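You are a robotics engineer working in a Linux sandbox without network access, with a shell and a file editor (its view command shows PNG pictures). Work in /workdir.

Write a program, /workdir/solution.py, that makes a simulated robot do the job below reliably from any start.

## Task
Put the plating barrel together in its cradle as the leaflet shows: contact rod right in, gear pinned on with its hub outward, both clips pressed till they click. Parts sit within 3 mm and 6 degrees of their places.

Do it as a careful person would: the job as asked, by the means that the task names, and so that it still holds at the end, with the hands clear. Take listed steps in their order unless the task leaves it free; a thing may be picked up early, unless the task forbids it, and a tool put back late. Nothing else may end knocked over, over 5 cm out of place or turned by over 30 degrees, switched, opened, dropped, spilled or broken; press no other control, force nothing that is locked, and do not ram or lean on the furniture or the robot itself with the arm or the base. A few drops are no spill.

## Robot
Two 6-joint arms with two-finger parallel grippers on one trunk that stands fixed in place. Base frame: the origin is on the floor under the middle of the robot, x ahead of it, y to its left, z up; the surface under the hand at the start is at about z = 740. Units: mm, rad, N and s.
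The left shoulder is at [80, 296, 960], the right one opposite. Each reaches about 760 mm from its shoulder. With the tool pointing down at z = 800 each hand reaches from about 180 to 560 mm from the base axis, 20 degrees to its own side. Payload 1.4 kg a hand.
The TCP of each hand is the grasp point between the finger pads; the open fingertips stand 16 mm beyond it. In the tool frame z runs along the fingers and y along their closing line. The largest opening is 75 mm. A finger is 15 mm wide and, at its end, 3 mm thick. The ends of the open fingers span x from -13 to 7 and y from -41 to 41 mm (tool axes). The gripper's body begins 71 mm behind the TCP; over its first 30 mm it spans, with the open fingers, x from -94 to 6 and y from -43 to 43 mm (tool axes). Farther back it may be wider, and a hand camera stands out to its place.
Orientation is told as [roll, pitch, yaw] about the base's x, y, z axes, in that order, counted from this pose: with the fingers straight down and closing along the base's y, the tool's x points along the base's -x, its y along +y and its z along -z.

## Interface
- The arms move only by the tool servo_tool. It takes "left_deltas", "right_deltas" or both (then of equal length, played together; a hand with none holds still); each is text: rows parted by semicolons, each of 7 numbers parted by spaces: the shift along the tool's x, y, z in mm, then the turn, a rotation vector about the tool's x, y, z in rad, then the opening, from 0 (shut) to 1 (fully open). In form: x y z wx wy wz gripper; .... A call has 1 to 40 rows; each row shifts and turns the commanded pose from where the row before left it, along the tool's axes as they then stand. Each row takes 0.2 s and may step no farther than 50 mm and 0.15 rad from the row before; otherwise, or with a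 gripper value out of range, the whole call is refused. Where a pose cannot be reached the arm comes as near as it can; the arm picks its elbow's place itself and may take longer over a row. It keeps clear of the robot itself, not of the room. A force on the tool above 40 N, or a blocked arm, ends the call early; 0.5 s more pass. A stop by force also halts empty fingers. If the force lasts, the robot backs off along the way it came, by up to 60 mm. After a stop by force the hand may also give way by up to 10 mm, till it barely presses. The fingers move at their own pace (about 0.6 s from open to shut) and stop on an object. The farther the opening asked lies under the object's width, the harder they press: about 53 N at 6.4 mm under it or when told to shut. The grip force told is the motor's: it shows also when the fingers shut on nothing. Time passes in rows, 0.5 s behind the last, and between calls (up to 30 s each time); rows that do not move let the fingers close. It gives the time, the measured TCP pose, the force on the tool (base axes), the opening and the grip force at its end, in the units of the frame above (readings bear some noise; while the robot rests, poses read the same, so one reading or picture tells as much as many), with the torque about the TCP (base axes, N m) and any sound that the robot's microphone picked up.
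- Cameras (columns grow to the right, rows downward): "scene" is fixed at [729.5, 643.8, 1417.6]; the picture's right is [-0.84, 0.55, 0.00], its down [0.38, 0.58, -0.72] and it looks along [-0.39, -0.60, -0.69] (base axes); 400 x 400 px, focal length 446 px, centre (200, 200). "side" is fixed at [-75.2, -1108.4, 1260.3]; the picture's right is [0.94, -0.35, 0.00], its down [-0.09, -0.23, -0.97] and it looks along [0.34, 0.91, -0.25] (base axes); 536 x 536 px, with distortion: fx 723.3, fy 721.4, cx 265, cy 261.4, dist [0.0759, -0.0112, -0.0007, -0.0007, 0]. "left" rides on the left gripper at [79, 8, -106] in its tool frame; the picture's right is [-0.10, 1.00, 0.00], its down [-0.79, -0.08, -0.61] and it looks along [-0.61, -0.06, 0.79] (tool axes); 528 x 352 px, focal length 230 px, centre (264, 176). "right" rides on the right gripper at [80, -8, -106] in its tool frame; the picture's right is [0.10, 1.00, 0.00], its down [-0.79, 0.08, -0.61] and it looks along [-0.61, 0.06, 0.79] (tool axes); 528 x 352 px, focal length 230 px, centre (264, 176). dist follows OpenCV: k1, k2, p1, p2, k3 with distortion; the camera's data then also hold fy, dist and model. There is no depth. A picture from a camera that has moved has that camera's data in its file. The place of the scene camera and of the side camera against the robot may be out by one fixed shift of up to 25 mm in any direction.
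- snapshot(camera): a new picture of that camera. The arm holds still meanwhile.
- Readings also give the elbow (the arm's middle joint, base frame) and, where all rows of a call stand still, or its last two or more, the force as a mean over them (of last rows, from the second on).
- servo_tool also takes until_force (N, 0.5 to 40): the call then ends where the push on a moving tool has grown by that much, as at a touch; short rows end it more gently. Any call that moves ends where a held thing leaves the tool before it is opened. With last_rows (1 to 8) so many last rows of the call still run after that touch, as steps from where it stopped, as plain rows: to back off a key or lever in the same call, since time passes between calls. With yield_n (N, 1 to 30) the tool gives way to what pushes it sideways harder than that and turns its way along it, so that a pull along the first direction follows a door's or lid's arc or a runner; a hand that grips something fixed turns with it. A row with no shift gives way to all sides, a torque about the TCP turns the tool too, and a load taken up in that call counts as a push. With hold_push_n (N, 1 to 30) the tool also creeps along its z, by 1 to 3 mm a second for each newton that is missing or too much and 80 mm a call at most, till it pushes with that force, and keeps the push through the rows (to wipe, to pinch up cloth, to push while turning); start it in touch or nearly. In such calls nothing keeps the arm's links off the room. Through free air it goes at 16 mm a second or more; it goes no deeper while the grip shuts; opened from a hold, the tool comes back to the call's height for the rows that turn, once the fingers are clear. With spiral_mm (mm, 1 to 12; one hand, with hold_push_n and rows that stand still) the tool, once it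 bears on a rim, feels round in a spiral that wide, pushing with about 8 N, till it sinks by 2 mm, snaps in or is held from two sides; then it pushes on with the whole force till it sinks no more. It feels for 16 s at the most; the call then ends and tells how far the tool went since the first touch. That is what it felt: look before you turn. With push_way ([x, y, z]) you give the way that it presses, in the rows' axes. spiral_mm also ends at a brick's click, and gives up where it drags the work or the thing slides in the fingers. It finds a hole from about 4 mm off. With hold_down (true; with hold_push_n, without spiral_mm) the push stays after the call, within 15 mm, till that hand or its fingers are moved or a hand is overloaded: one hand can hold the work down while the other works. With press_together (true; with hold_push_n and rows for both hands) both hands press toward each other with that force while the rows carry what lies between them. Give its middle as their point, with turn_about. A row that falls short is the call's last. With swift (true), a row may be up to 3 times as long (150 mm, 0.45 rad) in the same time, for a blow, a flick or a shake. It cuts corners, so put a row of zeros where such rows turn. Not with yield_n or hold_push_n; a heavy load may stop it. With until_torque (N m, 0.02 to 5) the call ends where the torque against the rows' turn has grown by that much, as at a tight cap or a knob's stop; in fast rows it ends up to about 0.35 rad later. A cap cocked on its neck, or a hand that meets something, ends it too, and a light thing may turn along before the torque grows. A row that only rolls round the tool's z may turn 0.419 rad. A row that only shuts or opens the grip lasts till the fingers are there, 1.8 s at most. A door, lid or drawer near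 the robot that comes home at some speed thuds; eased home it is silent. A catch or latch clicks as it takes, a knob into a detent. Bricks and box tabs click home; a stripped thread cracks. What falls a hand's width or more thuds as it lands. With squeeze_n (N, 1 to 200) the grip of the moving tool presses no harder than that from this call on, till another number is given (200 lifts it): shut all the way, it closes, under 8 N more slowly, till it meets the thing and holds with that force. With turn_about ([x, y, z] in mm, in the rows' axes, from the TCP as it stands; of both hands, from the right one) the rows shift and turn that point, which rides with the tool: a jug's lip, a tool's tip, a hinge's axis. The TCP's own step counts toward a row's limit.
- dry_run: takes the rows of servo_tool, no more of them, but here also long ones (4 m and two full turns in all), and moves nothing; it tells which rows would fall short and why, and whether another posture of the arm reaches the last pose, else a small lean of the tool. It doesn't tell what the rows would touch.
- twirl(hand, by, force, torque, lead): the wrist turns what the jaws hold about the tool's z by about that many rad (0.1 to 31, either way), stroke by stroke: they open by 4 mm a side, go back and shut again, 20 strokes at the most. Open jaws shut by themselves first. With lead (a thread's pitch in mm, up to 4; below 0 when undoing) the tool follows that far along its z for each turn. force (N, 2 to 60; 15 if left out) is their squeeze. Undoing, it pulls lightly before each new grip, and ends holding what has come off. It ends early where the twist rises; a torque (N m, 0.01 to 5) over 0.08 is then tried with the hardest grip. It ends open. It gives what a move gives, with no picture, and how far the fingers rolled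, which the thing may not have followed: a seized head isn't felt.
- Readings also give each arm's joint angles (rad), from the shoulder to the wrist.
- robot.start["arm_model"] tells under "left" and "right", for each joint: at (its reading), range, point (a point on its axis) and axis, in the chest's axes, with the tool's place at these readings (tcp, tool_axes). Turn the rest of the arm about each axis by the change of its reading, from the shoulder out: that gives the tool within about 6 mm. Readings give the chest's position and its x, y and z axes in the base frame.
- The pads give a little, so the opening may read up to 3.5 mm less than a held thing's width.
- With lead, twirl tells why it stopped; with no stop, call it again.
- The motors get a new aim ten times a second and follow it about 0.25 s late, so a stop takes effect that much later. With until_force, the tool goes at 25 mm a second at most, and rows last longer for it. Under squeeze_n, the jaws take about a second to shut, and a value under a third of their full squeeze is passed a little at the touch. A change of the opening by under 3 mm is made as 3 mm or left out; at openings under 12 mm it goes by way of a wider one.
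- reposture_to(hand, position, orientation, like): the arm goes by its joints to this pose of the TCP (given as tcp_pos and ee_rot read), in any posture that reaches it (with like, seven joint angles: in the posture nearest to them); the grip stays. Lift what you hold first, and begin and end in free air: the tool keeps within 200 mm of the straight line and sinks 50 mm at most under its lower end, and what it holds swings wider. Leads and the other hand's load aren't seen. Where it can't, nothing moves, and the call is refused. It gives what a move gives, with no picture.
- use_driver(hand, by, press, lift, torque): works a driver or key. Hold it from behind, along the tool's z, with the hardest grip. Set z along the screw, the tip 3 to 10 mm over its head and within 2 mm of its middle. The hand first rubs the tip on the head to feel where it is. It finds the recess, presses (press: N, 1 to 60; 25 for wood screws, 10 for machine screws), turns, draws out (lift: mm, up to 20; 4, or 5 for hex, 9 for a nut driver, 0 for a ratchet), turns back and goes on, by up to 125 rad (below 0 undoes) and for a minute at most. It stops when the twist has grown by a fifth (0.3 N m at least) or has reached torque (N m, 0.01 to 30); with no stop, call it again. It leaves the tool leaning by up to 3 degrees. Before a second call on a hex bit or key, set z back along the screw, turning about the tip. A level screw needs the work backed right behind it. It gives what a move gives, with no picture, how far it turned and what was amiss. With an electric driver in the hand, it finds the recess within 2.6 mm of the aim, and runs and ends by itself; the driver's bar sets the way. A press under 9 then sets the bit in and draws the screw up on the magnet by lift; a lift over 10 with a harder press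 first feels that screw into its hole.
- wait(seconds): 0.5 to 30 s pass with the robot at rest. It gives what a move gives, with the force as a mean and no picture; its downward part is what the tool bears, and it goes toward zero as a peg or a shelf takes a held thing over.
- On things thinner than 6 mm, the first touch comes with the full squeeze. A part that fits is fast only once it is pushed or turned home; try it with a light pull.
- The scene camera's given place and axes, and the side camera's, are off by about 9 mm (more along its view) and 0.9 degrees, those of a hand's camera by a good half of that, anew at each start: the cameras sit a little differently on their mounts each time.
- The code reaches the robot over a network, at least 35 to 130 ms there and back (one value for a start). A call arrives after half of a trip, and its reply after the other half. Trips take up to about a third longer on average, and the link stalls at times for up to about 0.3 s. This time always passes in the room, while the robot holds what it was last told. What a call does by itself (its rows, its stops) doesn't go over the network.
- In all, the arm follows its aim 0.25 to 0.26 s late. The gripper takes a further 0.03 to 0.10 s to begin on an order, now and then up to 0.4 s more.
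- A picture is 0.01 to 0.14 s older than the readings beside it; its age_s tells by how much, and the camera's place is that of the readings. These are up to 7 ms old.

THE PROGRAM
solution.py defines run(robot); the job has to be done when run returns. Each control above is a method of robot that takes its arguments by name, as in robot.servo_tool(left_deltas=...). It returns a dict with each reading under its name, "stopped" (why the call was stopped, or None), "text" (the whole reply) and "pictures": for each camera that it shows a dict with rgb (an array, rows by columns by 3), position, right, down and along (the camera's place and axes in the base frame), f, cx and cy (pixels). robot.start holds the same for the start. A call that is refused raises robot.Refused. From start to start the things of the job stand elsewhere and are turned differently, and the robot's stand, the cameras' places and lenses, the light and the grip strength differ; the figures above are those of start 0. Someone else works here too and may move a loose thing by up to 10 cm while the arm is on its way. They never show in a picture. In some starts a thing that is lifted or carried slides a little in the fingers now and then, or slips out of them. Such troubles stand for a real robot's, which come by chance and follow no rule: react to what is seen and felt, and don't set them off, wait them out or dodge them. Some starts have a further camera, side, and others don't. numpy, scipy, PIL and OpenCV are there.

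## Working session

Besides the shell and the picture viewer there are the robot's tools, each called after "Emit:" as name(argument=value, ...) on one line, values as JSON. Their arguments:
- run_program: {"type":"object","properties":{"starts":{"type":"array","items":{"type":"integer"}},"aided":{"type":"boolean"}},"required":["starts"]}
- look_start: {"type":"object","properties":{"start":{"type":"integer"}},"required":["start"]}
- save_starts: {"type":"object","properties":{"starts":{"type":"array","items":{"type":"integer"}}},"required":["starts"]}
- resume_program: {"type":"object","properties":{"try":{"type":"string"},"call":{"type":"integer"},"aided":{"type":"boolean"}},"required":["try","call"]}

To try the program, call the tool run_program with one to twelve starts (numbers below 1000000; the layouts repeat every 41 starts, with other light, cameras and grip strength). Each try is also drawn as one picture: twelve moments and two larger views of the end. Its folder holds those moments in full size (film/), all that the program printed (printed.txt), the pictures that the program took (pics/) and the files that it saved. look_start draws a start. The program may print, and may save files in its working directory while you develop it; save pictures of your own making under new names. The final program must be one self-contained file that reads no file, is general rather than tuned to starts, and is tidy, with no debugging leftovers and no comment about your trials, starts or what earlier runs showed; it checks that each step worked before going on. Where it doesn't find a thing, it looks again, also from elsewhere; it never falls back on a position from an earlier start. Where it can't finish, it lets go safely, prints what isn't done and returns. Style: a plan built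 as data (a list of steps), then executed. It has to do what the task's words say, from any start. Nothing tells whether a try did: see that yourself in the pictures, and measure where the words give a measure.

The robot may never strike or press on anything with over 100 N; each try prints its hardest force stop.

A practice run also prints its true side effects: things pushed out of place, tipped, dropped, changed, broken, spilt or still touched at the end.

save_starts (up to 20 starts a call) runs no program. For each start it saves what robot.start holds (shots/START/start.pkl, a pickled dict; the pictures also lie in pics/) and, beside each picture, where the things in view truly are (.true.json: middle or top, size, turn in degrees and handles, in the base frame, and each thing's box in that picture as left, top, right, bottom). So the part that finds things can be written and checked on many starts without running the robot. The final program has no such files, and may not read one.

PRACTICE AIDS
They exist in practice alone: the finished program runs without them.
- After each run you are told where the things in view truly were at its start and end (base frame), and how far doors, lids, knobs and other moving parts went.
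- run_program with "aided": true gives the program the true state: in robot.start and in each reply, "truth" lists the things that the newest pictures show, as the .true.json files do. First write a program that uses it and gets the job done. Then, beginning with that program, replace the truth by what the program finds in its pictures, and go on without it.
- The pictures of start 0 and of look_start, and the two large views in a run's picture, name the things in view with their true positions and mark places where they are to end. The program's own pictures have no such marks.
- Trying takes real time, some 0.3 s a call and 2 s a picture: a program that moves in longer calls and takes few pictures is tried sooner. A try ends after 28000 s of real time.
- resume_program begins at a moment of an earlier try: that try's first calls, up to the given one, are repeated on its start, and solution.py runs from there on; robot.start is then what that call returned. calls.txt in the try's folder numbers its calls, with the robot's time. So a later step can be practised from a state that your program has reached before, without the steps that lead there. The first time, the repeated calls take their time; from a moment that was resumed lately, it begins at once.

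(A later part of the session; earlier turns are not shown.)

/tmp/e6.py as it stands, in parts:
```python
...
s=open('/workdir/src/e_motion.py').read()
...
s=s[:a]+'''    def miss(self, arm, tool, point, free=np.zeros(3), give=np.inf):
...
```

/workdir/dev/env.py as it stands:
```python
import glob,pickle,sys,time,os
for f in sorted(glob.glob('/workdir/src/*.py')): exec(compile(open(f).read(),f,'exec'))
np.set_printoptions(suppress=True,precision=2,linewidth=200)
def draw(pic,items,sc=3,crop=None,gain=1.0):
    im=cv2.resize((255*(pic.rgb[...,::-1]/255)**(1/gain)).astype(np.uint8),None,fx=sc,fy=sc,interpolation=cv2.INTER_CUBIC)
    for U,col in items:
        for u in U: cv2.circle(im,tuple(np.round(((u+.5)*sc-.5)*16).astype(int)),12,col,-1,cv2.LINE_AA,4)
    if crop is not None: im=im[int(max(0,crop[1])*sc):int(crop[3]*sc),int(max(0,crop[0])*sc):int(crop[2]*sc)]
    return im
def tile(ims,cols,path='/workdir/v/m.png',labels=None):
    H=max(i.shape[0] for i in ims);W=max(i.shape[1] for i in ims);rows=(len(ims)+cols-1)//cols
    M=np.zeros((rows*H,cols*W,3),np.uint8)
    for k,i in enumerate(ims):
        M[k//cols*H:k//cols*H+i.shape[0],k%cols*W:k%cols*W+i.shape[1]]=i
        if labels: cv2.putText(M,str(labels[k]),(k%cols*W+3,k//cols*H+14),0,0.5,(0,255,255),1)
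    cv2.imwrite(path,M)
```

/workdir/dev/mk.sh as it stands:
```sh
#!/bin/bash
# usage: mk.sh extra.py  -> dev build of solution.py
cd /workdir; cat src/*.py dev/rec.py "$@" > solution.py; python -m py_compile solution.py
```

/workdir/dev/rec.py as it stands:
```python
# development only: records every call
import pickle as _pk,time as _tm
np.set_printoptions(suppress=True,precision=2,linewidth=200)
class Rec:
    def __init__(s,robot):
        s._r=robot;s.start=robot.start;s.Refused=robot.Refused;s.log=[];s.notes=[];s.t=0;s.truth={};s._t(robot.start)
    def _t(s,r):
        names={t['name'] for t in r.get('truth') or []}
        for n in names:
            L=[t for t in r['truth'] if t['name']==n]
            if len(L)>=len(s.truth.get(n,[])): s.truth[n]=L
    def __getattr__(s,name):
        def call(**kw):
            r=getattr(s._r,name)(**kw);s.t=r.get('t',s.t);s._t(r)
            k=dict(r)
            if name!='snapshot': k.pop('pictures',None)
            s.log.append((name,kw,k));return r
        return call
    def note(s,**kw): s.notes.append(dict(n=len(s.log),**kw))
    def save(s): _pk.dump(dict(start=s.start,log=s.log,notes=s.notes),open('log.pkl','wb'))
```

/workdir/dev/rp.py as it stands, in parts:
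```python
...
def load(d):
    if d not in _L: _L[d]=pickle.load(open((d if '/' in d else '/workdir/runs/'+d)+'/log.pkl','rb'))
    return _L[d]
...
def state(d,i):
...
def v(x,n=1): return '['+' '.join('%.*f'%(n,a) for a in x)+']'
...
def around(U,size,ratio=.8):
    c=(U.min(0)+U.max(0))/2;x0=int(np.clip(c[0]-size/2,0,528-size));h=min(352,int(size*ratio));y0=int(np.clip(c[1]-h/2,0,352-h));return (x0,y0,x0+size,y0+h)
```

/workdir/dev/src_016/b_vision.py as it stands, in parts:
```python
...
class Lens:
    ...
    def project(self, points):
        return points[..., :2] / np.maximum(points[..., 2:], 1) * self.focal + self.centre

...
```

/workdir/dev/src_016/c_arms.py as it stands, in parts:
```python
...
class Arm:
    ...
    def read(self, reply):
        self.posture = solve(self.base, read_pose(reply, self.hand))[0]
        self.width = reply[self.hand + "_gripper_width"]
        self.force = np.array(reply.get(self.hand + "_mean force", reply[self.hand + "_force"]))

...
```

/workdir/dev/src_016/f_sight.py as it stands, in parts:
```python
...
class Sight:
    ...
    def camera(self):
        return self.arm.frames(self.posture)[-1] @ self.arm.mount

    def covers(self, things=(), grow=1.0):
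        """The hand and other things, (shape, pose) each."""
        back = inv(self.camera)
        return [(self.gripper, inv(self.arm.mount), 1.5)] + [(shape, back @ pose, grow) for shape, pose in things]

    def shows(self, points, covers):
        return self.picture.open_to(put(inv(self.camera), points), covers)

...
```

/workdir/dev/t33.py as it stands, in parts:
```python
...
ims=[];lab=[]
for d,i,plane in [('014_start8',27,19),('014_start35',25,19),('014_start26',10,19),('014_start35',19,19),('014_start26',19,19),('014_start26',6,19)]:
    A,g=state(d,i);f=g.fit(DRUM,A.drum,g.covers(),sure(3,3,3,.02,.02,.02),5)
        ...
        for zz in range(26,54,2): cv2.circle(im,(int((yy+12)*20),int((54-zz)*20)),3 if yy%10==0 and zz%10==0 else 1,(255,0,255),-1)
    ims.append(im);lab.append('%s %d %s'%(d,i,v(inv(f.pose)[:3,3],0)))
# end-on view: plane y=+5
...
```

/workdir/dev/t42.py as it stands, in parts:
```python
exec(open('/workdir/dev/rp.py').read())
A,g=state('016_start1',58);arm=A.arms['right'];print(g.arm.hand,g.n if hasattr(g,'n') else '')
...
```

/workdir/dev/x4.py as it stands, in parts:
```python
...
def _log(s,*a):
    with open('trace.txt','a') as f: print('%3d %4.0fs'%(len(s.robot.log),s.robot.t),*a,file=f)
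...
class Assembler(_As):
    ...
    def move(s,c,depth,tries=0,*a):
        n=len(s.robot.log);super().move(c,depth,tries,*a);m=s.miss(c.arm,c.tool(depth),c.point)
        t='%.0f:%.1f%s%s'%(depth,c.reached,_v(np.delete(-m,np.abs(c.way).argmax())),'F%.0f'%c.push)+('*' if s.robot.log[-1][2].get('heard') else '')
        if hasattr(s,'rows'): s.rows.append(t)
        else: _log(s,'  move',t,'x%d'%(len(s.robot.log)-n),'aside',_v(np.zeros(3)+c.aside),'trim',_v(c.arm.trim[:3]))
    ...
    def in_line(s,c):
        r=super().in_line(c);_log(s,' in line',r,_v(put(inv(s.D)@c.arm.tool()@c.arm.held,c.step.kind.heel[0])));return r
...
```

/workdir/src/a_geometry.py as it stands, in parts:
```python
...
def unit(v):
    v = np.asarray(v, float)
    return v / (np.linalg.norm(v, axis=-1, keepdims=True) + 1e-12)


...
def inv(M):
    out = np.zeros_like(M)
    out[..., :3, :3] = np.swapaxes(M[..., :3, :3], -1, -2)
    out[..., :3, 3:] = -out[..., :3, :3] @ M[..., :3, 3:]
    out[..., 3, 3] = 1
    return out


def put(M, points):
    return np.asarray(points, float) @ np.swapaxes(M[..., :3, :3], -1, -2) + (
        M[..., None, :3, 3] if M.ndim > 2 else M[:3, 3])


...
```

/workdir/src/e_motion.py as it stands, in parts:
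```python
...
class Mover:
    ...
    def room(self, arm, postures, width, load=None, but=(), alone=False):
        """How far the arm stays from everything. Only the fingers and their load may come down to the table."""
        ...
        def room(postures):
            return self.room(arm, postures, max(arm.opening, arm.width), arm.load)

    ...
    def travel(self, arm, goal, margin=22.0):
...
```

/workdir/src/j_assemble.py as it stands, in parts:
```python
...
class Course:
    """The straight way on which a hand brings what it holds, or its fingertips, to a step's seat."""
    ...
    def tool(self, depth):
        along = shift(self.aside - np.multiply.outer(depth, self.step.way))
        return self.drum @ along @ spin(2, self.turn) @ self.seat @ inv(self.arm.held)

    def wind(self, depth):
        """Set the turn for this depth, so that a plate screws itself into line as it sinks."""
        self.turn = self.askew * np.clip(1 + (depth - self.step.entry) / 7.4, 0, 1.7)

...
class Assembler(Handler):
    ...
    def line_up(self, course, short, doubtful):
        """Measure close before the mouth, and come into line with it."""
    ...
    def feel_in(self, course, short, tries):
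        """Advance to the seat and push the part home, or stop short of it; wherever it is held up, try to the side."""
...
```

```bash
cd /workdir && export OMP_NUM_THREADS=1 && cat > dev/x5.py <<'E'
# development only: repeated baffle insertions
_A5=Assembler
class Assembler(_A5):
    def put_in(s,arm,step,seat,short):
        hover=step.entry+s.HOVER
        for trial,amp in enumerate((1,0,-1,0,1,-1)):
            c=Course(arm,step,seat,step.kind.tip,s.drum,askew=amp*step.askew);c.wind(hover)
            p,reach=arm.reach(c.tool(hover))
            if reach<0.06 or s.room(arm,p[None],arm.width,alone=True)[0]<5: _log(s,'TRIAL skip',amp);continue
            s.travel(arm,p);arm.way_out=c.tool(hover);s.line_up(c,short,True);arm.way_out=replace(c,turn=0.0).tool(hover);n=len(s.robot.log)
            r=s.feel_in(c,60,6);m=len(s.robot.log)-n;r=r and s.in_line(c)
            _log(s,'TRIAL',amp,r,m,'calls')
            arm.trim=np.zeros(6);s.move(c,step.entry+9);s.move(c,hover)
        super().put_in(arm,step,seat,short)
STOP=1
E
bash dev/mk.sh dev/x4.py && timeout 500 python dev/fake2.py 3 2 | tail -3; cut -c1-220 /tmp/f/trace.txt | sed -n '/STEP 0/,/STEP 1/p'; bash dev/mk.sh dev/x4.py dev/x5.py
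```

```text
Not done: gear onto the shaft, hub outward; pin through the shaft; door onto the collar; clip at the gear's end; clip at the rod's end
t 293 cpu 66 MB 433
292.79999999999967 133 35
 41   97s STEP 0 baffle into its slot
 43  105s locate baffle 0.60 [-129 127 -23] [-11.5  -4.9   0.5]
 43  105s choose left direct merit 2.5 width 4 lean 18 spot cpu 35
 45  112s [('0.22/90', '[-0.2 -1.4 0.0][-0.2 -0.0 -4.1]'), ('0.31/96', '[10.7 -7.4 -0.0][-0.4 0.0 -0.8]'), ('0.32/96', '[12.4 -7.5 -0.1][-0.4 0.0 -0.8]'), ('0.32/96', '[12.6 -7.5 -0.1][-0.4 0.0 -0.8]'), ('0.32/96', '[12.
 45  112s TROUBLE Trouble('the baffle is not where it was')
 48  114s locate baffle 0.76 [-121 134 -22] [-3.7  1.4  0.5]
 48  114s choose left direct merit 2.4 width 4 lean 18 spot cpu 40
 50  116s  pregrasp q 0.45 [-0.4 -0.0 -0.0][0.0 0.0 0.2] [-4.1  1.4  0.5]
 57  123s  lower 0.1 miss [0.0 0.2 -0.1] F [0 0 0]
 58  124s  grip 0 -> 2.5
 62  131s   move 102:101.7[-2.1 0.4]F0 x2 aside [0.0 0.0 0.0] trim [2.4 -0.4 1.3]
 63  131s  drum 0.74/267  mouth [0.6 -0.3 -0.3] [0.3 0.5 0.3]
 63  131s  measured False 
 65  137s  drum 0.50/104  mouth [-0.5 -2.1 1.8] [0.0 -0.6 0.6]
 68  149s  drum 0.35/223  mouth [1.2 4.7 4.2] [1.0 -0.3 0.0]
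 69  156s  watch 0.44/98[0.1 -1.0 0.2] 0.71/79[-0.4 -0.4 0.8] tip [-3.4 -1.4 2.0] turn [0.0 1.0 0.0] 
 72  159s   move 94:94.4[-0.0 -0.1]F0 x3 aside [0.0 0.0 0.0] trim [2.9 0.5 -1.7]
 77  164s  advance True 91:92.0[0.0 -0.1]F0 89:89.5[0.0 0.0]F0 86:87.0[0.1 0.1]F0 84:84.5[0.1 0.2]F0 81:82.0[0.1 0.2]F0
 80  166s   move 85:84.7[2.6 -0.9]F0 x3 aside [0.0 0.0 0.0] trim [1.0 2.0 -0.9]
 83  171s   move 85:84.5[-1.6 0.9]F0 x3 aside [0.0 0.0 0.0] trim [0.8 -2.5 2.2]
 84  173s   move 85:85.5[-1.1 -0.7]F0 x1 aside [0.0 0.0 0.0] trim [0.8 -2.5 2.2]
 85  173s  drum 0.63/278  mouth [-0.0 1.1 -0.4] [0.8 0.6 0.3]
 85  173s  measured False 
 89  177s   move 85:85.8[0.9 -0.6]F0 x4 aside [-0.2 0.0 0.0] trim [1.0 1.2 0.2]
105  191s  advance True 83:83.4[-1.6 0.7]F0 80:81.3[-1.7 0.6]F0 78:79.3[-1.5 0.5]F0 75:77.3[-1.4 0.5]F0 73:75.1[-1.3 0.5]F0 70:72.6[-1.2 0.5]F0 68:70.1[-1.3 0.4]F0 60:62.1[-1.2 0.4]F0 .. 20:22.0[-0.9 0.4]F0 12:14.1[-0.9 
107  193s  push True -2:0.0[-0.8 0.4]F0 -6:-3.5[-0.9 0.3]F28
108  193s  drum 0.58/267  mouth [-0.8 0.8 -0.1] [1.0 0.7 0.4]
108  193s  in line True [-0.0 0.8 40.2]
110  195s  grip 10 -> 9.5
113  200s  drum 0.69/205  mouth [0.6 2.3 -1.5] [2.0 0.3 -0.3]
113  200s inspect True q 0.53 [0.2 0.5 0.3] [-0.1 0.2 -0.2] [([-120.0, 130.0, -23.0], -90.0, 90)]
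113  200s STEP 1 contact rod right in
 41   97s STEP 0 baffle into its slot
 43  105s locate baffle 0.60 [-129 127 -23] [-11.6  -4.8   0.5]
 43  105s choose left direct merit 2.5 width 4 lean 17 spot cpu 44
 45  112s [('0.21/87', '[0.0 -1.6 0.0][-0.3 -0.0 -4.2]'), ('0.30/96', '[10.2 -7.4 -0.0][-0.4 0.0 -0.8]'), ('0.31/96', '[11.3 -7.5 -0.1][-0.5 0.0 -0.8]'), ('0.29/96', '[9.9 -7.4 -0.0][-0.3 0.0 -1.0]'), ('0.32/97', '[13.5 
 45  112s TROUBLE Trouble('the baffle is not where it was')
 48  114s locate baffle 0.65 [-120 133 -22] [-2.8  1.3  0.6]
 48  114s choose left direct merit 2.4 width 4 lean 18 spot cpu 51
 50  117s  pregrasp q 0.42 [-1.8 1.8 -0.0][0.2 -0.1 -4.9] [-4.6  3.1  0.6]
 56  123s  lower 0.4 miss [0.1 0.0 -0.4] F [0 0 0]
 57  123s  grip 0 -> 2.5
 61  131s   move 102:101.2[-1.8 1.4]F0 x2 aside [0.0 0.0 0.0] trim [1.2 -1.9 1.1]
 62  131s  drum 0.58/201  mouth [0.9 3.0 -0.9] [1.6 0.3 0.2]
 62  131s  measured False 
 64  136s  drum 0.41/230  mouth [-2.1 1.4 2.3] [0.5 0.2 0.6]
 66  139s  drum 0.43/270  mouth [-0.6 3.4 1.1] [0.5 0.2 0.4]
 67  146s  watch 0.64/94[-0.6 -0.6 0.5] 0.64/79[-1.0 -0.1 0.1] tip [-2.1 1.9 1.0] turn [0.7 0.8 -0.1] 
 70  149s   move 94:96.5[-0.2 -0.7]F0 x3 aside [0.0 0.0 0.0] trim [2.9 1.0 -0.1]
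 76  157s  advance False 92:94.0[-0.1 -0.6]F0 89:90.9[0.9 1.7]F0 87:88.9[0.2 0.6]F0 84:86.5[0.1 0.2]F0 82:83.5[1.1 -0.5]F0 79:81.1[4.7 -2.4]F0
 78  161s   move 87:84.6[-0.1 1.0]F0 x2 aside [1.4 0.0 0.0] trim [1.6 -1.3 -0.2]
 79  163s  advance False 84:85.8[4.3 -3.8]F0
 81  166s   move 87:84.6[-0.1 0.2]F0 x2 aside [-1.4 0.0 0.0] trim [1.7 -1.7 -0.2]
 82  168s  advance False 84:85.8[4.6 -4.4]F0
 83  171s   move 87:84.6[-0.2 0.2]F0 x1 aside [0.0 2.4 0.0] trim [1.7 -1.7 -0.2]
 84  173s  advance False 84:85.8[4.7 -4.4]F0
 86  176s   move 87:86.4[0.3 0.3]F0 x2 aside [0.0 -2.4 0.0] trim [1.6 -2.3 -0.2]
103  192s  advance True 84:85.3[1.3 -3.5]F0 82:84.0[1.3 -2.6]F0 79:81.5[1.9 -2.3]F0 77:77.9[-2.0 -0.3]F0 74:76.0[-1.7 -0.6]F0 72:73.5[-1.7 -0.5]F0 69:71.0[-1.7 -0.6]F0 67:68.6[-1.7 -0.7]F0 .. 19:20.6[-1.4 -1.0]F0 11:12.5
104  193s  push True -3:-1.4[-1.2 -1.0]F11
105  193s  drum 0.59/275  mouth [-0.7 0.8 0.1] [1.0 0.7 0.4]
105  193s  in line True [0.4 -0.6 41.2]
107  195s  grip 10 -> 9.5
110  201s  drum 0.70/167  mouth [0.2 2.8 -1.4] [2.2 0.1 -0.0]
110  201s inspect True q 0.43 [-0.1 -0.2 3.1] [0.8 0.4 2.1] [([-120.0, 130.0, -23.0], -90.0, 90)]
110  201s STEP 1 contact rod right in
```

Emit:
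run_program(starts=[19,7,10,25,2,14], aided=true)

```text
start 19: the program ran to its end; ended at 438 s after 216 calls; force stops 0; side effects: none; picture: runs/017_start19/film.png
truly, at the start (base frame, mm): baffle plate middle [375.0, 130.0, 785.0], turned -90.0 degrees; contact rod middle [595.0, 174.0, 755.0], turned 90.0 degrees; drive gear middle [364.0, -42.0, 749.0], turned 96.0 degrees; lock pin middle [544.0, -177.0, 746.0], turned -167.0 degrees; barrel door middle [611.0, -57.0, 753.0], turned 77.0 degrees; door clip middle [416.0, -168.0, 755.0], turned 72.0 degrees; door clip middle [359.0, -226.0, 755.0], turned -174.0 degrees; barrel drum middle [495.0, -13.0, 814.0], turned -90.0 degrees
truly, at the end (base frame, mm): baffle plate middle [496.0, 0.0, 812.0], turned -96.0 degrees; contact rod middle [595.0, 174.0, 755.0], turned 90.0 degrees; drive gear middle [364.0, -42.0, 749.0], turned 96.0 degrees; lock pin middle [544.0, -177.0, 746.0], turned -167.0 degrees; barrel door middle [611.0, -57.0, 753.0], turned 77.0 degrees; door clip middle [416.0, -168.0, 755.0], turned 72.0 degrees; door clip middle [359.0, -226.0, 755.0], turned -174.0 degrees
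stop
Not done: contact rod right in; gear onto the shaft, hub outward; pin through the shaft; door onto the collar; clip at the gear's end; clip at the rod's end
t 438 cpu 43 MB 348

start 7: the program ran to its end; ended at 477 s after 254 calls; force stops 0; side effects: none; picture: runs/017_start7/film.png
truly, at the start (base frame, mm): baffle plate middle [325.0, 130.0, 785.0], turned -90.0 degrees; contact rod middle [545.0, 173.0, 755.0], turned 90.0 degrees; drive gear middle [340.0, -214.0, 749.0], turned -165.0 degrees; lock pin middle [526.0, -155.0, 746.0], turned -10.0 degrees; barrel door middle [322.0, -34.0, 753.0], turned -74.0 degrees; door clip middle [445.0, -187.0, 755.0], turned -93.0 degrees; door clip middle [354.0, -301.0, 755.0], turned 2.0 degrees; barrel drum middle [445.0, -13.0, 814.0], turned -90.0 degrees
truly, at the end (base frame, mm): baffle plate middle [444.0, -1.0, 812.0], turned 96.0 degrees; contact rod middle [545.0, 173.0, 755.0], turned 90.0 degrees; drive gear middle [340.0, -214.0, 749.0], turned -165.0 degrees; lock pin middle [526.0, -155.0, 746.0], turned -10.0 degrees; barrel door middle [322.0, -34.0, 753.0], turned -74.0 degrees; door clip middle [445.0, -187.0, 755.0], turned -93.0 degrees; door clip middle [354.0, -301.0, 755.0], turned 2.0 degrees
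stop
Not done: contact rod right in; gear onto the shaft, hub outward; pin through the shaft; door onto the collar; clip at the gear's end; clip at the rod's end
t 477 cpu 48 MB 350

start 10: the program ran to its end; ended at 636 s after 379 calls; force stops 0; side effects: none; picture: runs/017_start10/film.png
truly, at the start (base frame, mm): baffle plate middle [425.0, 230.0, 785.0], turned -90.0 degrees; contact rod middle [645.0, 274.0, 755.0], turned 90.0 degrees; drive gear middle [416.0, -45.0, 749.0], turned -67.0 degrees; lock pin middle [639.0, 1.0, 746.0], turned -96.0 degrees; barrel door middle [427.0, 114.0, 753.0], turned -73.0 degrees; door clip middle [521.0, -63.0, 755.0], turned -110.0 degrees; door clip middle [554.0, -216.0, 755.0], turned -25.0 degrees; barrel drum middle [545.0, 87.0, 814.0], turned -90.0 degrees
truly, at the end (base frame, mm): baffle plate middle [545.0, 99.0, 812.0], turned 157.0 degrees; contact rod middle [645.0, 274.0, 755.0], turned 90.0 degrees; drive gear middle [416.0, -45.0, 749.0], turned -67.0 degrees; lock pin middle [639.0, 1.0, 746.0], turned -96.0 degrees; barrel door middle [427.0, 114.0, 753.0], turned -73.0 degrees; door clip middle [521.0, -63.0, 755.0], turned -110.0 degrees; door clip middle [554.0, -216.0, 755.0], turned -25.0 degrees
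stop
Not done: contact rod right in; gear onto the shaft, hub outward; pin through the shaft; door onto the collar; clip at the gear's end; clip at the rod's end
t 636 cpu 42 MB 358

start 25: the program ran to its end; ended at 657 s after 357 calls; force stops 0; side effects: none; picture: runs/017_start25/film.png
truly, at the start (base frame, mm): baffle plate middle [425.0, 130.0, 785.0], turned -90.0 degrees; contact rod middle [645.0, 174.0, 755.0], turned 90.0 degrees; drive gear middle [431.0, -176.0, 749.0], turned 58.0 degrees; lock pin middle [634.0, -87.0, 746.0], turned 177.0 degrees; barrel door middle [415.0, 3.0, 753.0], turned -72.0 degrees; door clip middle [535.0, -217.0, 755.0], turned -148.0 degrees; door clip middle [519.0, -288.0, 755.0], turned 140.0 degrees
truly, at the end (base frame, mm): baffle plate middle [544.0, 0.0, 812.0], turned 177.0 degrees; contact rod middle [645.0, 174.0, 755.0], turned 90.0 degrees; drive gear middle [431.0, -176.0, 749.0], turned 58.0 degrees; lock pin middle [634.0, -87.0, 746.0], turned 177.0 degrees; barrel door middle [415.0, 3.0, 753.0], turned -72.0 degrees; door clip middle [535.0, -217.0, 755.0], turned -148.0 degrees; door clip middle [519.0, -288.0, 755.0], turned 140.0 degrees
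stop
Not done: contact rod right in; gear onto the shaft, hub outward; pin through the shaft; door onto the collar; clip at the gear's end; clip at the rod's end
t 657 cpu 57 MB 368

start 2: the program ran to its end; ended at 559 s after 285 calls; force stops 0; side effects: none; picture: runs/017_start2/film.png
truly, at the start (base frame, mm): baffle plate middle [325.0, 130.0, 785.0], turned -90.0 degrees; contact rod middle [545.0, 174.0, 755.0], turned 90.0 degrees; drive gear middle [295.0, -168.0, 749.0], turned 33.0 degrees; lock pin middle [381.0, -192.0, 746.0], turned 85.0 degrees; barrel door middle [294.0, -33.0, 753.0], turned 99.0 degrees; door clip middle [447.0, -178.0, 755.0], turned -149.0 degrees; door clip middle [450.0, -304.0, 755.0], turned -67.0 degrees; barrel drum middle [445.0, -13.0, 814.0], turned -90.0 degrees
truly, at the end (base frame, mm): baffle plate middle [445.0, 1.0, 812.0], turned -96.0 degrees; contact rod middle [545.0, 174.0, 755.0], turned 90.0 degrees; drive gear middle [295.0, -168.0, 749.0], turned 33.0 degrees; lock pin middle [381.0, -192.0, 746.0], turned 85.0 degrees; barrel door middle [294.0, -33.0, 753.0], turned 99.0 degrees; door clip middle [447.0, -178.0, 755.0], turned -149.0 degrees; door clip middle [450.0, -304.0, 755.0], turned -67.0 degrees
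stop
Not done: contact rod right in; gear onto the shaft, hub outward; pin through the shaft; door onto the collar; clip at the gear's end; clip at the rod's end
t 559 cpu 50 MB 364

start 14: the program ran to its end; ended at 604 s after 302 calls; force stops 0; side effects: none; picture: runs/017_start14/film.png
truly, at the start (base frame, mm): baffle plate middle [375.0, 80.0, 785.0], turned -90.0 degrees; contact rod middle [595.0, 124.0, 755.0], turned 90.0 degrees; drive gear middle [445.0, -182.0, 749.0], turned 95.0 degrees; lock pin middle [598.0, -129.0, 746.0], turned 179.0 degrees; barrel door middle [506.0, 151.0, 753.0], turned 75.0 degrees; door clip middle [388.0, -262.0, 755.0], turned -70.0 degrees; door clip middle [457.0, -319.0, 755.0], turned -56.0 degrees; barrel drum middle [495.0, -63.0, 814.0], turned -90.0 degrees
truly, at the end (base frame, mm): baffle plate middle [495.0, -50.0, 812.0], turned -96.0 degrees; contact rod middle [595.0, 124.0, 755.0], turned 90.0 degrees; drive gear middle [445.0, -182.0, 749.0], turned 95.0 degrees; lock pin middle [598.0, -129.0, 746.0], turned 179.0 degrees; barrel door middle [506.0, 151.0, 753.0], turned 75.0 degrees; door clip middle [388.0, -262.0, 755.0], turned -70.0 degrees; door clip middle [457.0, -319.0, 755.0], turned -56.0 degrees
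stop
Not done: contact rod right in; gear onto the shaft, hub outward; pin through the shaft; door onto the collar; clip at the gear's end; clip at the rod's end
t 604 cpu 66 MB 362
```

```bash
cd /workdir && cat > dev/tb.py <<'E'
import sys,glob,re
for run in sorted(glob.glob('runs/%s_start*'%sys.argv[1])):
    o=[];stops=[]
    for l in open(run+'/trace.txt'):
        if ' choose ' in l: o.append(' '.join(l.split()[3:4]+l.split()[7:11]))
        if ' advance False' in l:
            m=re.findall(r':(-?[\d.]+)\[(\S+) (\S+)\]F(-?\d+)',l);stops.append('%s[%s,%s]F%s'%m[-1])
        if ' watch ' in l: err=l[l.index('ERR'):].strip() if 'ERR' in l else ''
        if 'TRIAL' in l: o.append('\n   '+l[l.index('TRIAL')+6:].strip()+' '+(err+' '+' '.join(stops) if 'skip' not in l else ''));stops=[]
        if 'TROUBLE' in l: o.append('\n'+l.strip())
    print(run,*o)
E
python dev/tb.py 017 | cut -c1-260
```

```text
runs/017_start10 left width 4 lean 36 
   1 False 25 calls ERR [-1.1 -1.5 0.8] 82.3[-0.6,-1.0]F7 83.1[-1.4,4.6]F5 84.3[1.7,3.5]F3 82.9[-0.2,4.8]F1 84.3[0.5,5.0]F3 84.4[-2.0,3.7]F5 84.8[1.2,4.1]F2 
   0 False 42 calls ERR [-0.9 -0.3 0.0] 73.5[1.1,0.4]F6 74.0[-0.0,0.3]F7 74.2[1.8,-1.9]F7 73.2[0.4,-1.4]F9 73.1[-0.8,1.2]F10 72.8[0.6,-0.0]F8 73.9[4.0,-0.7]F5 
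   -1 True 22 calls ERR [-0.2 -0.1 -0.7] 86.2[2.7,-2.6]F4 
   0 True 24 calls ERR [0.4 -0.5 0.2] 73.8[0.6,0.3]F7 73.4[-0.9,0.1]F10 
   1 False 51 calls ERR [0.2 -0.2 0.1] 71.8[-1.6,-0.2]F8 71.0[-1.8,-0.1]F10 71.3[1.5,-0.3]F10 71.8[-0.5,-0.8]F8 71.3[0.1,1.9]F8 71.5[-0.2,0.6]F10 71.3[2.4,0.0]F8 
   -1 True 13 calls ERR [0.2 -0.3 0.3] 
runs/017_start14 right width 4 lean 24 
   1 True 26 calls ERR [0.5 0.4 -0.2] 79.9[0.6,0.2]F10 80.3[-1.1,2.1]F8 
   0 False 26 calls ERR [-0.1 -0.6 0.4] 89.0[1.8,-0.7]F6 89.0[0.9,-0.9]F7 89.3[-1.1,-0.2]F6 88.2[0.5,-0.3]F8 88.6[0.0,0.2]F11 
   skip -1  
   0 False 31 calls ERR [1.0 0.1 0.5] 88.7[-0.9,-0.9]F8 87.7[3.1,2.0]F9 88.3[-0.1,0.0]F6 87.5[3.2,1.7]F6 88.1[-2.1,0.5]F10 
   1 True 25 calls ERR [-0.2 0.8 -0.1] 88.0[3.2,2.8]F7 87.7[3.3,2.8]F5 
   skip -1 
runs/017_start19 left width 4 lean 36 
   skip 1  
   0 True 13 calls ERR [-0.1 -0.8 0.4]  
   -1 True 14 calls ERR [0.2 -1.2 0.7]  
   0 True 13 calls ERR [-0.3 -1.2 -0.1]  
   skip 1  
   -1 True 14 calls ERR [0.6 -1.2 -0.0] 
runs/017_start2 right width 4 lean 24 
   1 True 13 calls ERR [0.5 -0.9 0.1]  
   0 True 25 calls ERR [0.2 -0.1 -0.3] 87.4[0.7,-0.4]F7 87.3[0.6,-0.8]F8 
   skip -1  
   0 True 13 calls ERR [-0.3 -0.7 -0.3]  
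   1 True 35 calls ERR [0.7 -0.2 -0.3] 86.9[3.2,-0.2]F6 86.0[2.1,1.7]F9 73.8[0.5,-0.9]F4 
   skip -1 
runs/017_start25 right width 4 lean 42 
   1 False 64 calls ERR [0.0 -0.8 -0.2] 87.6[3.9,0.9]F5 86.5[4.2,2.8]F4 88.4[2.6,-0.3]F6 81.0[0.3,-0.1]F8 85.2[-0.9,4.2]F-2 80.6[0.6,0.4]F6 80.5[0.3,-0.7]F9 80.7[0.7,-0.4]F9 85.9[-0.3,3.8]F-0 87.1[2.4,1.9]F2 
   0 True 12 calls ERR [-1.6 -0.7 3.2]  
   skip -1  
   0 True 25 calls ERR [0.4 -0.1 0.2] 73.8[1.1,-1.3]F6 73.4[0.1,-1.5]F8 
   1 False 71 calls ERR [0.1 0.9 0.4] 87.5[4.2,-1.9]F4 87.1[2.8,1.3]F6 86.6[2.8,1.9]F3 74.0[0.4,-2.0]F5 74.4[0.2,-1.7]F8 74.7[1.6,-0.3]F6 74.1[0.6,-2.7]F8 74.5[-0.1,0.0]F7 73.7[-1.4,-1.2]F7 75.1[1.1,-1.2]F6 
   skip -1 
runs/017_start7 right width 4 lean 24 
   1 True 34 calls ERR [0.3 0.2 0.3] 86.1[4.8,2.2]F6 87.1[3.8,2.8]F7 80.3[1.1,1.6]F6 
   0 True 27 calls ERR [-0.3 -0.5 -0.1] 88.6[0.9,0.3]F9 75.4[-0.8,-1.7]F9 75.6[-1.9,-1.3]F8 
   skip -1  
   0 True 12 calls ERR [-0.1 0.0 -0.4]  
   1 True 13 calls ERR [0.4 0.4 -0.1]  
   skip -1 
```

```bash
cd /workdir && grep -v "drum 0\.\|measured\|move 102\|move 115" runs/017_start10/trace.txt | sed -n '/grip 0/,/TRIAL -1/p' | cut -c1-250;  grep -v "drum 0\.\|measured\|move 102\|move 115" runs/017_start7/trace.txt | sed -n '/grip 0/,/TRIAL 0/p' | cut -c1-250
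```

```text
 54  138s  grip 0 -> 3.1
 64  162s  watch 0.43/50[-0.3 -0.9 0.2] 0.46/93[0.0 -1.0 0.2] tip [0.6 0.3 1.1] turn [0.1 -0.2 -0.9] ERR [-1.1 -1.5 0.8]
 66  164s   move 94:96.3[-0.5 0.0]F2 x2 aside [0.0 0.0 0.0] trim [2.7 0.9 1.5]
 72  173s  advance False 92:90.3[-1.4 0.6]F1 89:86.8[0.0 3.1]F-0 87:84.6[-1.1 0.9]F2 84:83.8[-1.2 -0.3]F5 82:83.1[-0.7 -0.8]F6 79:82.3[-0.6 -1.0]F7
 74  177s   move 88:88.1[-0.5 -1.9]F-2 x2 aside [1.4 0.0 0.0] trim [3.7 1.9 1.5]
 76  181s  advance False 85:84.2[-0.9 3.2]F4 83:83.1[-1.4 4.6]F5
 78  185s   move 88:88.5[1.4 -0.9]F-2 x2 aside [-1.4 0.0 0.0] trim [3.3 2.4 1.5]
 79  186s  advance False 85:84.3[1.7 3.5]F3
 81  189s   move 88:88.6[0.1 0.0]F-1 x2 aside [0.0 2.4 0.0] trim [2.8 3.2 1.5]
 82  190s  advance False 85:82.9[-0.2 4.8]F1
 84  193s   move 88:88.9[-0.3 1.2]F-3 x2 aside [0.0 -2.4 0.0] trim [3.0 2.4 1.5]
 85  194s  advance False 85:84.3[0.5 5.0]F3
 87  196s   move 88:88.2[-1.6 0.2]F-2 x2 aside [2.8 0.0 0.0] trim [3.9 2.2 1.5]
 88  198s  advance False 85:84.4[-2.0 3.7]F5
 90  201s   move 88:88.9[1.5 0.0]F-2 x2 aside [-2.8 0.0 0.0] trim [2.4 2.7 1.5]
 91  202s  advance False 85:84.8[1.2 4.1]F2
 91  202s TRIAL 1 False 25 calls
 92  204s   move 98:93.8[0.8 0.3]F-3 x1 aside [-2.8 0.0 0.0] trim [0.0 0.0 0.0]
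102  226s  watch 0.55/97[-0.3 -0.9 0.4] 0.64/43[-0.7 -0.6 0.3] tip [1.4 -0.6 -2.4] turn [-0.1 -0.5 -0.0] ERR [-0.9 -0.3 0.0]
105  229s   move 94:96.2[0.2 -0.5]F-1 x3 aside [0.0 0.0 0.0] trim [3.7 0.1 1.9]
115  240s  advance False 92:94.0[-0.4 -0.1]F2 89:89.4[-0.7 -0.3]F-0 87:86.0[0.1 0.2]F0 84:83.7[-0.3 0.2]F2 82:81.9[-0.3 0.5]F1 79:79.3[-0.4 0.6]F1 77:77.4[-0.3 0.4]F2 74:75.7[-0.7 -0.1]F2 72:74.1[-0.1 0.2]F6 69:73.5[1.1 0.4]F6
116  241s   move 79:78.2[0.5 -0.4]F-1 x1 aside [1.4 0.0 0.0] trim [4.0 0.2 1.9]
119  244s  advance False 76:77.7[0.2 -0.2]F3 74:75.2[-0.9 0.4]F2 71:74.0[-0.0 0.3]F7
121  246s   move 79:76.1[0.2 -0.7]F1 x2 aside [-1.4 0.0 0.0] trim [2.3 1.0 1.9]
124  249s  advance False 76:75.6[-0.5 -0.7]F2 74:74.9[2.4 -0.8]F4 71:74.2[1.8 -1.9]F7
126  252s   move 79:76.7[-0.3 -1.5]F-1 x2 aside [0.0 2.4 0.0] trim [2.1 2.1 1.9]
130  256s  advance False 76:75.8[-0.6 -1.6]F0 74:74.8[-0.6 -1.5]F2 71:74.1[0.6 -1.7]F6 69:73.2[0.4 -1.4]F9
132  258s   move 79:78.6[-0.8 0.1]F-1 x2 aside [0.0 -2.4 0.0] trim [3.1 2.2 1.9]
136  262s  advance False 76:77.3[-1.2 0.2]F1 74:74.6[-1.4 -0.1]F1 71:74.0[-1.3 0.1]F6 69:73.1[-0.8 1.2]F10
138  265s   move 79:77.0[-2.2 0.4]F-1 x2 aside [2.8 0.0 0.0] trim [4.5 2.1 1.9]
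142  269s  advance False 76:75.8[-2.5 0.1]F2 74:74.3[-2.7 0.2]F3 71:73.8[-2.4 0.7]F7 69:72.8[0.6 -0.0]F8
144  272s   move 79:75.9[0.1 -0.5]F1 x2 aside [-2.8 0.0 0.0] trim [1.9 3.1 1.9]
147  275s  advance False 76:75.1[0.5 -0.5]F3 74:74.5[3.2 -0.5]F5 71:73.9[4.0 -0.7]F5
147  275s TRIAL 0 False 42 calls
148  276s   move 98:95.3[1.9 -3.7]F-2 x1 aside [-2.8 0.0 0.0] trim [0.0 0.0 0.0]
158  303s  watch 0.50/95[-0.5 -0.8 0.2] 0.60/82[-1.0 -0.1 0.2] tip [0.7 0.3 -0.3] turn [0.0 0.3 0.3] ERR [-0.2 -0.1 -0.7]
161  306s   move 94:91.9[0.2 -0.3]F1 x3 aside [0.0 0.0 0.0] trim [2.8 1.2 5.3]
169  318s  advance False 92:91.3[0.3 -2.7]F-2 89:87.9[-0.9 -0.5]F-1 87:91.5[5.3 -2.2]F-1 84:88.0[3.6 3.0]F3 82:87.2[0.7 -4.4]F-1 79:87.0[1.9 -3.9]F1 77:86.5[2.2 -3.0]F2 74:86.2[2.7 -2.6]F4
171  323s   move 92:96.3[-0.4 3.2]F-1 x2 aside [2.0 0.0 0.0] trim [-1.5 3.9 5.5]
183  339s  advance True 89:93.8[0.0 2.2]F-1 87:86.2[-5.8 0.5]F-1 84:86.8[-1.7 -3.7]F-0 82:83.5[-1.2 1.1]F1 79:81.2[-0.4 -0.2]F-1 77:80.0[-0.7 -0.0]F2 74:77.6[-1.6 0.5]F1 72:74.9[-1.0 0.3]F3 69:74.1[-0.6 0.4]F6 67:70.2[-1.1 2.2]F2 61:64.0[-1.5 2.1]F3 
184  339s  in line True [1.6 -0.3 107.2]
184  339s TRIAL -1 True 22 calls
 53  145s  grip 0 -> 3.0
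 63  174s  watch 0.62/98[-0.5 0.8 0.3] 0.78/99[-0.8 0.1 0.6] tip [-1.3 -0.5 0.8] turn [0.3 0.0 -0.1] ERR [0.3 0.2 0.3]
 66  178s   move 94:94.0[0.7 -0.0]F1 x3 aside [0.0 0.0 0.0] trim [3.0 0.9 1.0]
 73  187s  advance False 92:93.3[1.8 1.9]F0 89:89.9[0.5 -0.3]F1 87:89.5[2.7 2.1]F0 84:87.6[2.5 1.4]F-2 82:87.2[1.5 2.4]F3 79:86.7[1.7 2.7]F2 77:86.1[4.8 2.2]F6
 75  191s   move 92:94.3[0.2 -1.3]F-3 x2 aside [2.0 0.0 0.0] trim [-1.4 -1.8 1.1]
 79  196s  advance False 89:93.3[-0.3 -1.3]F2 87:87.6[-4.2 -2.0]F0 84:87.7[3.3 3.1]F-3 82:87.1[3.8 2.8]F7
 81  200s   move 92:90.5[0.0 -1.0]F-2 x2 aside [-2.0 0.0 0.0] trim [-0.5 -0.6 1.1]
 88  210s  advance False 89:92.2[0.7 0.6]F-2 87:88.2[-2.4 -3.5]F0 84:86.9[1.3 2.9]F-2 82:85.2[0.7 1.1]F-2 79:82.3[0.8 1.5]F-2 77:80.5[1.2 2.0]F1 74:80.3[1.1 1.6]F6
 90  214s   move 86:80.2[-1.3 -0.4]F-5 x2 aside [-0.6 0.0 0.0] trim [-0.0 -0.3 1.1]
100  225s  advance True 83:85.4[0.6 1.0]F-2 81:80.6[1.0 -1.5]F-0 78:80.4[0.8 -0.0]F-1 76:78.9[0.3 -1.2]F1 73:77.6[-0.1 -0.8]F2 71:74.6[-0.2 -0.9]F3 68:72.1[0.0 -0.7]F2 66:69.5[0.5 -1.5]F1 60:64.3[0.4 -1.2]F2 58:61.5[0.7 -1.8]F1
101  225s  in line True [0.0 -0.3 106.5]
101  225s TRIAL 1 True 34 calls
102  228s   move 98:97.8[1.8 0.4]F-2 x1 aside [-0.6 0.0 0.0] trim [0.0 0.0 0.0]
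112  258s  watch 0.79/93[0.1 1.0 0.2] 0.73/95[-0.8 0.3 0.5] tip [-0.2 0.5 0.3] turn [0.2 -0.1 0.2] ERR [-0.3 -0.5 -0.1]
113  259s   move 94:96.6[-0.2 -0.1]F1 x1 aside [0.0 0.0 0.0] trim [2.0 1.7 1.2]
117  263s  advance False 92:93.8[-0.4 -0.3]F2 89:92.5[-0.3 0.3]F0 87:90.4[0.5 0.8]F2 84:88.6[0.9 0.3]F9
119  265s   move 94:95.0[2.2 1.3]F-1 x2 aside [2.0 0.0 0.0] trim [-0.4 -0.3 1.2]
128  274s  advance False 92:91.9[-0.5 -1.3]F-2 89:91.4[-0.7 -1.0]F1 87:89.3[-1.9 -1.2]F1 84:85.8[-1.0 -0.7]F-2 82:82.5[-1.0 -1.5]F1 79:81.8[-1.3 -1.2]F1 77:78.2[-1.1 -1.2]F1 74:76.1[-0.8 -1.3]F6 72:75.4[-0.8 -1.7]F9
130  277s   move 81:81.3[-1.1 -0.0]F-2 x2 aside [3.4 0.0 0.0] trim [2.5 1.6 1.2]
133  280s  advance False 78:78.8[-1.9 -1.0]F1 76:76.4[-1.9 -1.1]F2 73:75.6[-1.9 -1.3]F8
135  282s   move 81:77.7[-0.8 -0.4]F1 x2 aside [0.6 0.0 0.0] trim [2.5 1.2 1.2]
140  287s  advance True 78:76.2[-0.4 -0.6]F1 76:72.7[-0.7 -0.6]F2 73:70.3[-0.6 -0.7]F1 67:65.8[-0.8 -0.2]F1 65:61.8[-0.8 -0.6]F1
141  287s  in line True [0.2 -0.2 104.5]
141  287s TRIAL 0 True 27 calls
```

```bash
cd /workdir && export OMP_NUM_THREADS=1 && grep -n "drum 0\.\|in line\|inspect" runs/014_start8/trace.txt | head -12; grep -n "drum 0\.\|in line\|inspect" runs/014_start35/trace.txt | head -8; cat dev/ov.py
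```

```text
16: 54  138s  drum 0.65/221  mouth [-0.3 -0.4 -0.3] [-0.3 -0.1 -0.1]
17: 56  144s  drum 0.50/233  mouth [-1.0 1.8 -0.5] [0.1 0.1 0.3]
18: 58  156s  drum 0.50/232  mouth [0.2 -0.0 0.0] [0.0 0.3 -0.4]
24: 71  181s  drum 0.56/289  mouth [-0.2 -2.3 -0.5] [-0.3 -0.0 0.7]
28: 90  200s  drum 0.54/301  mouth [0.6 -3.2 -0.9] [-0.3 0.0 -0.1]
29: 90  200s  in line False [-1.1 7.1 44.7]
31: 93  204s  drum 0.11/293  mouth [0.0 0.0 0.0] [0.0 0.0 0.0]
51:147  263s  drum 0.57/285  mouth [1.4 0.6 0.0] [-0.1 -0.1 0.5]
69:211  332s  drum 0.54/300  mouth [0.2 3.1 -1.4] [0.2 0.1 0.3]
70:211  332s  in line True [-1.4 -0.3 44.3]
72:217  349s  drum 0.63/212  mouth [-2.0 3.3 -0.6] [0.2 -0.0 0.4]
73:217  349s inspect True q 0.51 [0.1 0.0 -0.6] [-0.2 -0.6 -0.6] [([-1.0, 0.0, 4.0], -97.0, 90)]
16: 70  222s  drum 0.73/184  mouth [-1.0 -0.5 -1.3] [-0.2 -0.1 -0.4]
17: 72  228s  drum 0.63/160  mouth [-1.0 1.6 -0.3] [0.2 -0.0 0.3]
18: 74  237s  drum 0.50/234  mouth [1.7 -1.8 -0.9] [0.2 0.4 0.1]
24: 91  261s  drum 0.60/257  mouth [-0.7 -0.1 -1.2] [0.1 -0.1 0.3]
28:108  278s  drum 0.59/300  mouth [-1.0 0.6 -1.8] [0.3 0.1 0.6]
29:108  278s  in line True [-0.1 0.5 43.8]
31:114  296s  drum 0.72/195  mouth [-1.1 1.6 -0.5] [0.4 0.0 0.8]
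32:114  296s inspect True q 0.65 [0.7 0.2 -0.5] [-0.4 0.4 0.4] [([-1.0, 0.0, 4.0], 96.0, 90)]
# usage: ov.py rundir  idx [idx...]   (log indexes of pictures, or tag:NAME[:from[:count]])
import sys;exec(open('/workdir/dev/env.py').read())
def load(d):
    d=d if '/' in d else '/workdir/runs/'+d
    return pickle.load(open(d+'/log.pkl','rb'))
COL=dict(locate=(0,255,0),pregrasp=(0,255,0),held=(0,255,0),drum=(255,0,255),door=(255,255,0),watch=(0,255,0),inspect=(0,255,0))
if __name__=='__main__':
    L=load(sys.argv[1]);snaps={n['pic']:n for n in L['notes'] if n.get('tag')=='snap'};ids=[];sc=None;size=None;raw=False;cols=None
    for a in sys.argv[2:]:
        if a.startswith('tag:'):
            p=a.split(':');x=sorted({n['pic'] for n in L['notes'] if n.get('tag')==p[1]});f=int(p[2]) if len(p)>2 else 0;ids+=[i for i in x if i>=f][:int(p[3]) if len(p)>3 else 99]
        elif a.startswith('w'): size=int(a[1:])
        elif a.startswith('c'): cols=int(a[1:])
        elif a=='raw': raw=True
        else: ids.append(max(i for i in snaps if i<=int(a)))
    ims=[];lab=[];cols=cols or (2 if len(ids)<=4 else 3)
    for i in ids:
        pic=Picture(L['log'][i][2]['pictures'][snaps[i]['hand']]);N=[n for n in L['notes'] if n.get('pic')==i and 'px' in n]
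        items=[] if raw else [(n['px'],COL.get(n['tag'],(0,255,0))) for n in N];crop=None;W=528
        if size and N:
            main=[n for n in N if n['tag']!='drum'] or N;c=(main[-1]['px'].min(0)+main[-1]['px'].max(0))/2 if len(main[-1]['px']) else np.array([264,176]);W=size
            x0=int(np.clip(c[0]-size/2,0,528-size));h=min(352,int(size*.8));y0=int(np.clip(c[1]-h/2,0,352-h));crop=(x0,y0,x0+size,y0+h)
        ims.append(draw(pic,items,1500/cols/W,crop,1.3));lab.append('%d %s '%(i,snaps[i]['hand'])+' '.join('%s %.2f'%(n['tag'],n['q']) for n in N))
    tile(ims,cols,labels=lab)
```

```bash
cd /workdir && export OMP_NUM_THREADS=1 && cat > dev/t43.py <<'E'
exec(open('/workdir/dev/rp.py').read())
# pictures of the empty drum from above, best ones, enlarged about the slot
C=[]
for run in ('014_start8','014_start35','014_start26'):
    L=load(run)
    for n in L['notes']:
        if n.get('tag')=='snap' and n['pic']<220 and n['drum'] is not None and n['things'][0][3]!='placed':
            A,g=state(run,n['pic']);e=put(inv(A.drum),g.camera[:3,3])-[0,0,40]
            if g.shows(put(A.drum,np.array([[20,0,40.],[-20,0,40]])),g.covers()).all() and unit(e)[2]>.5: C.append((np.linalg.norm(e),run,n['pic'],e))
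C.sort(key=lambda c:c[0]);ims=[];lab=[]
for d,run,i,e in C[:6]:
    A,g=state(run,i);u=g.picture.project(put(inv(g.camera)@A.drum,np.array([[0,0,35.]])));ims.append(draw(g.picture,[],4,around(u,124),1.3));lab.append('%s %d %s'%(run,i,v(e,0)))
tile(ims,3,labels=lab)
E
python dev/t43.py
```

```text
(no output)
```

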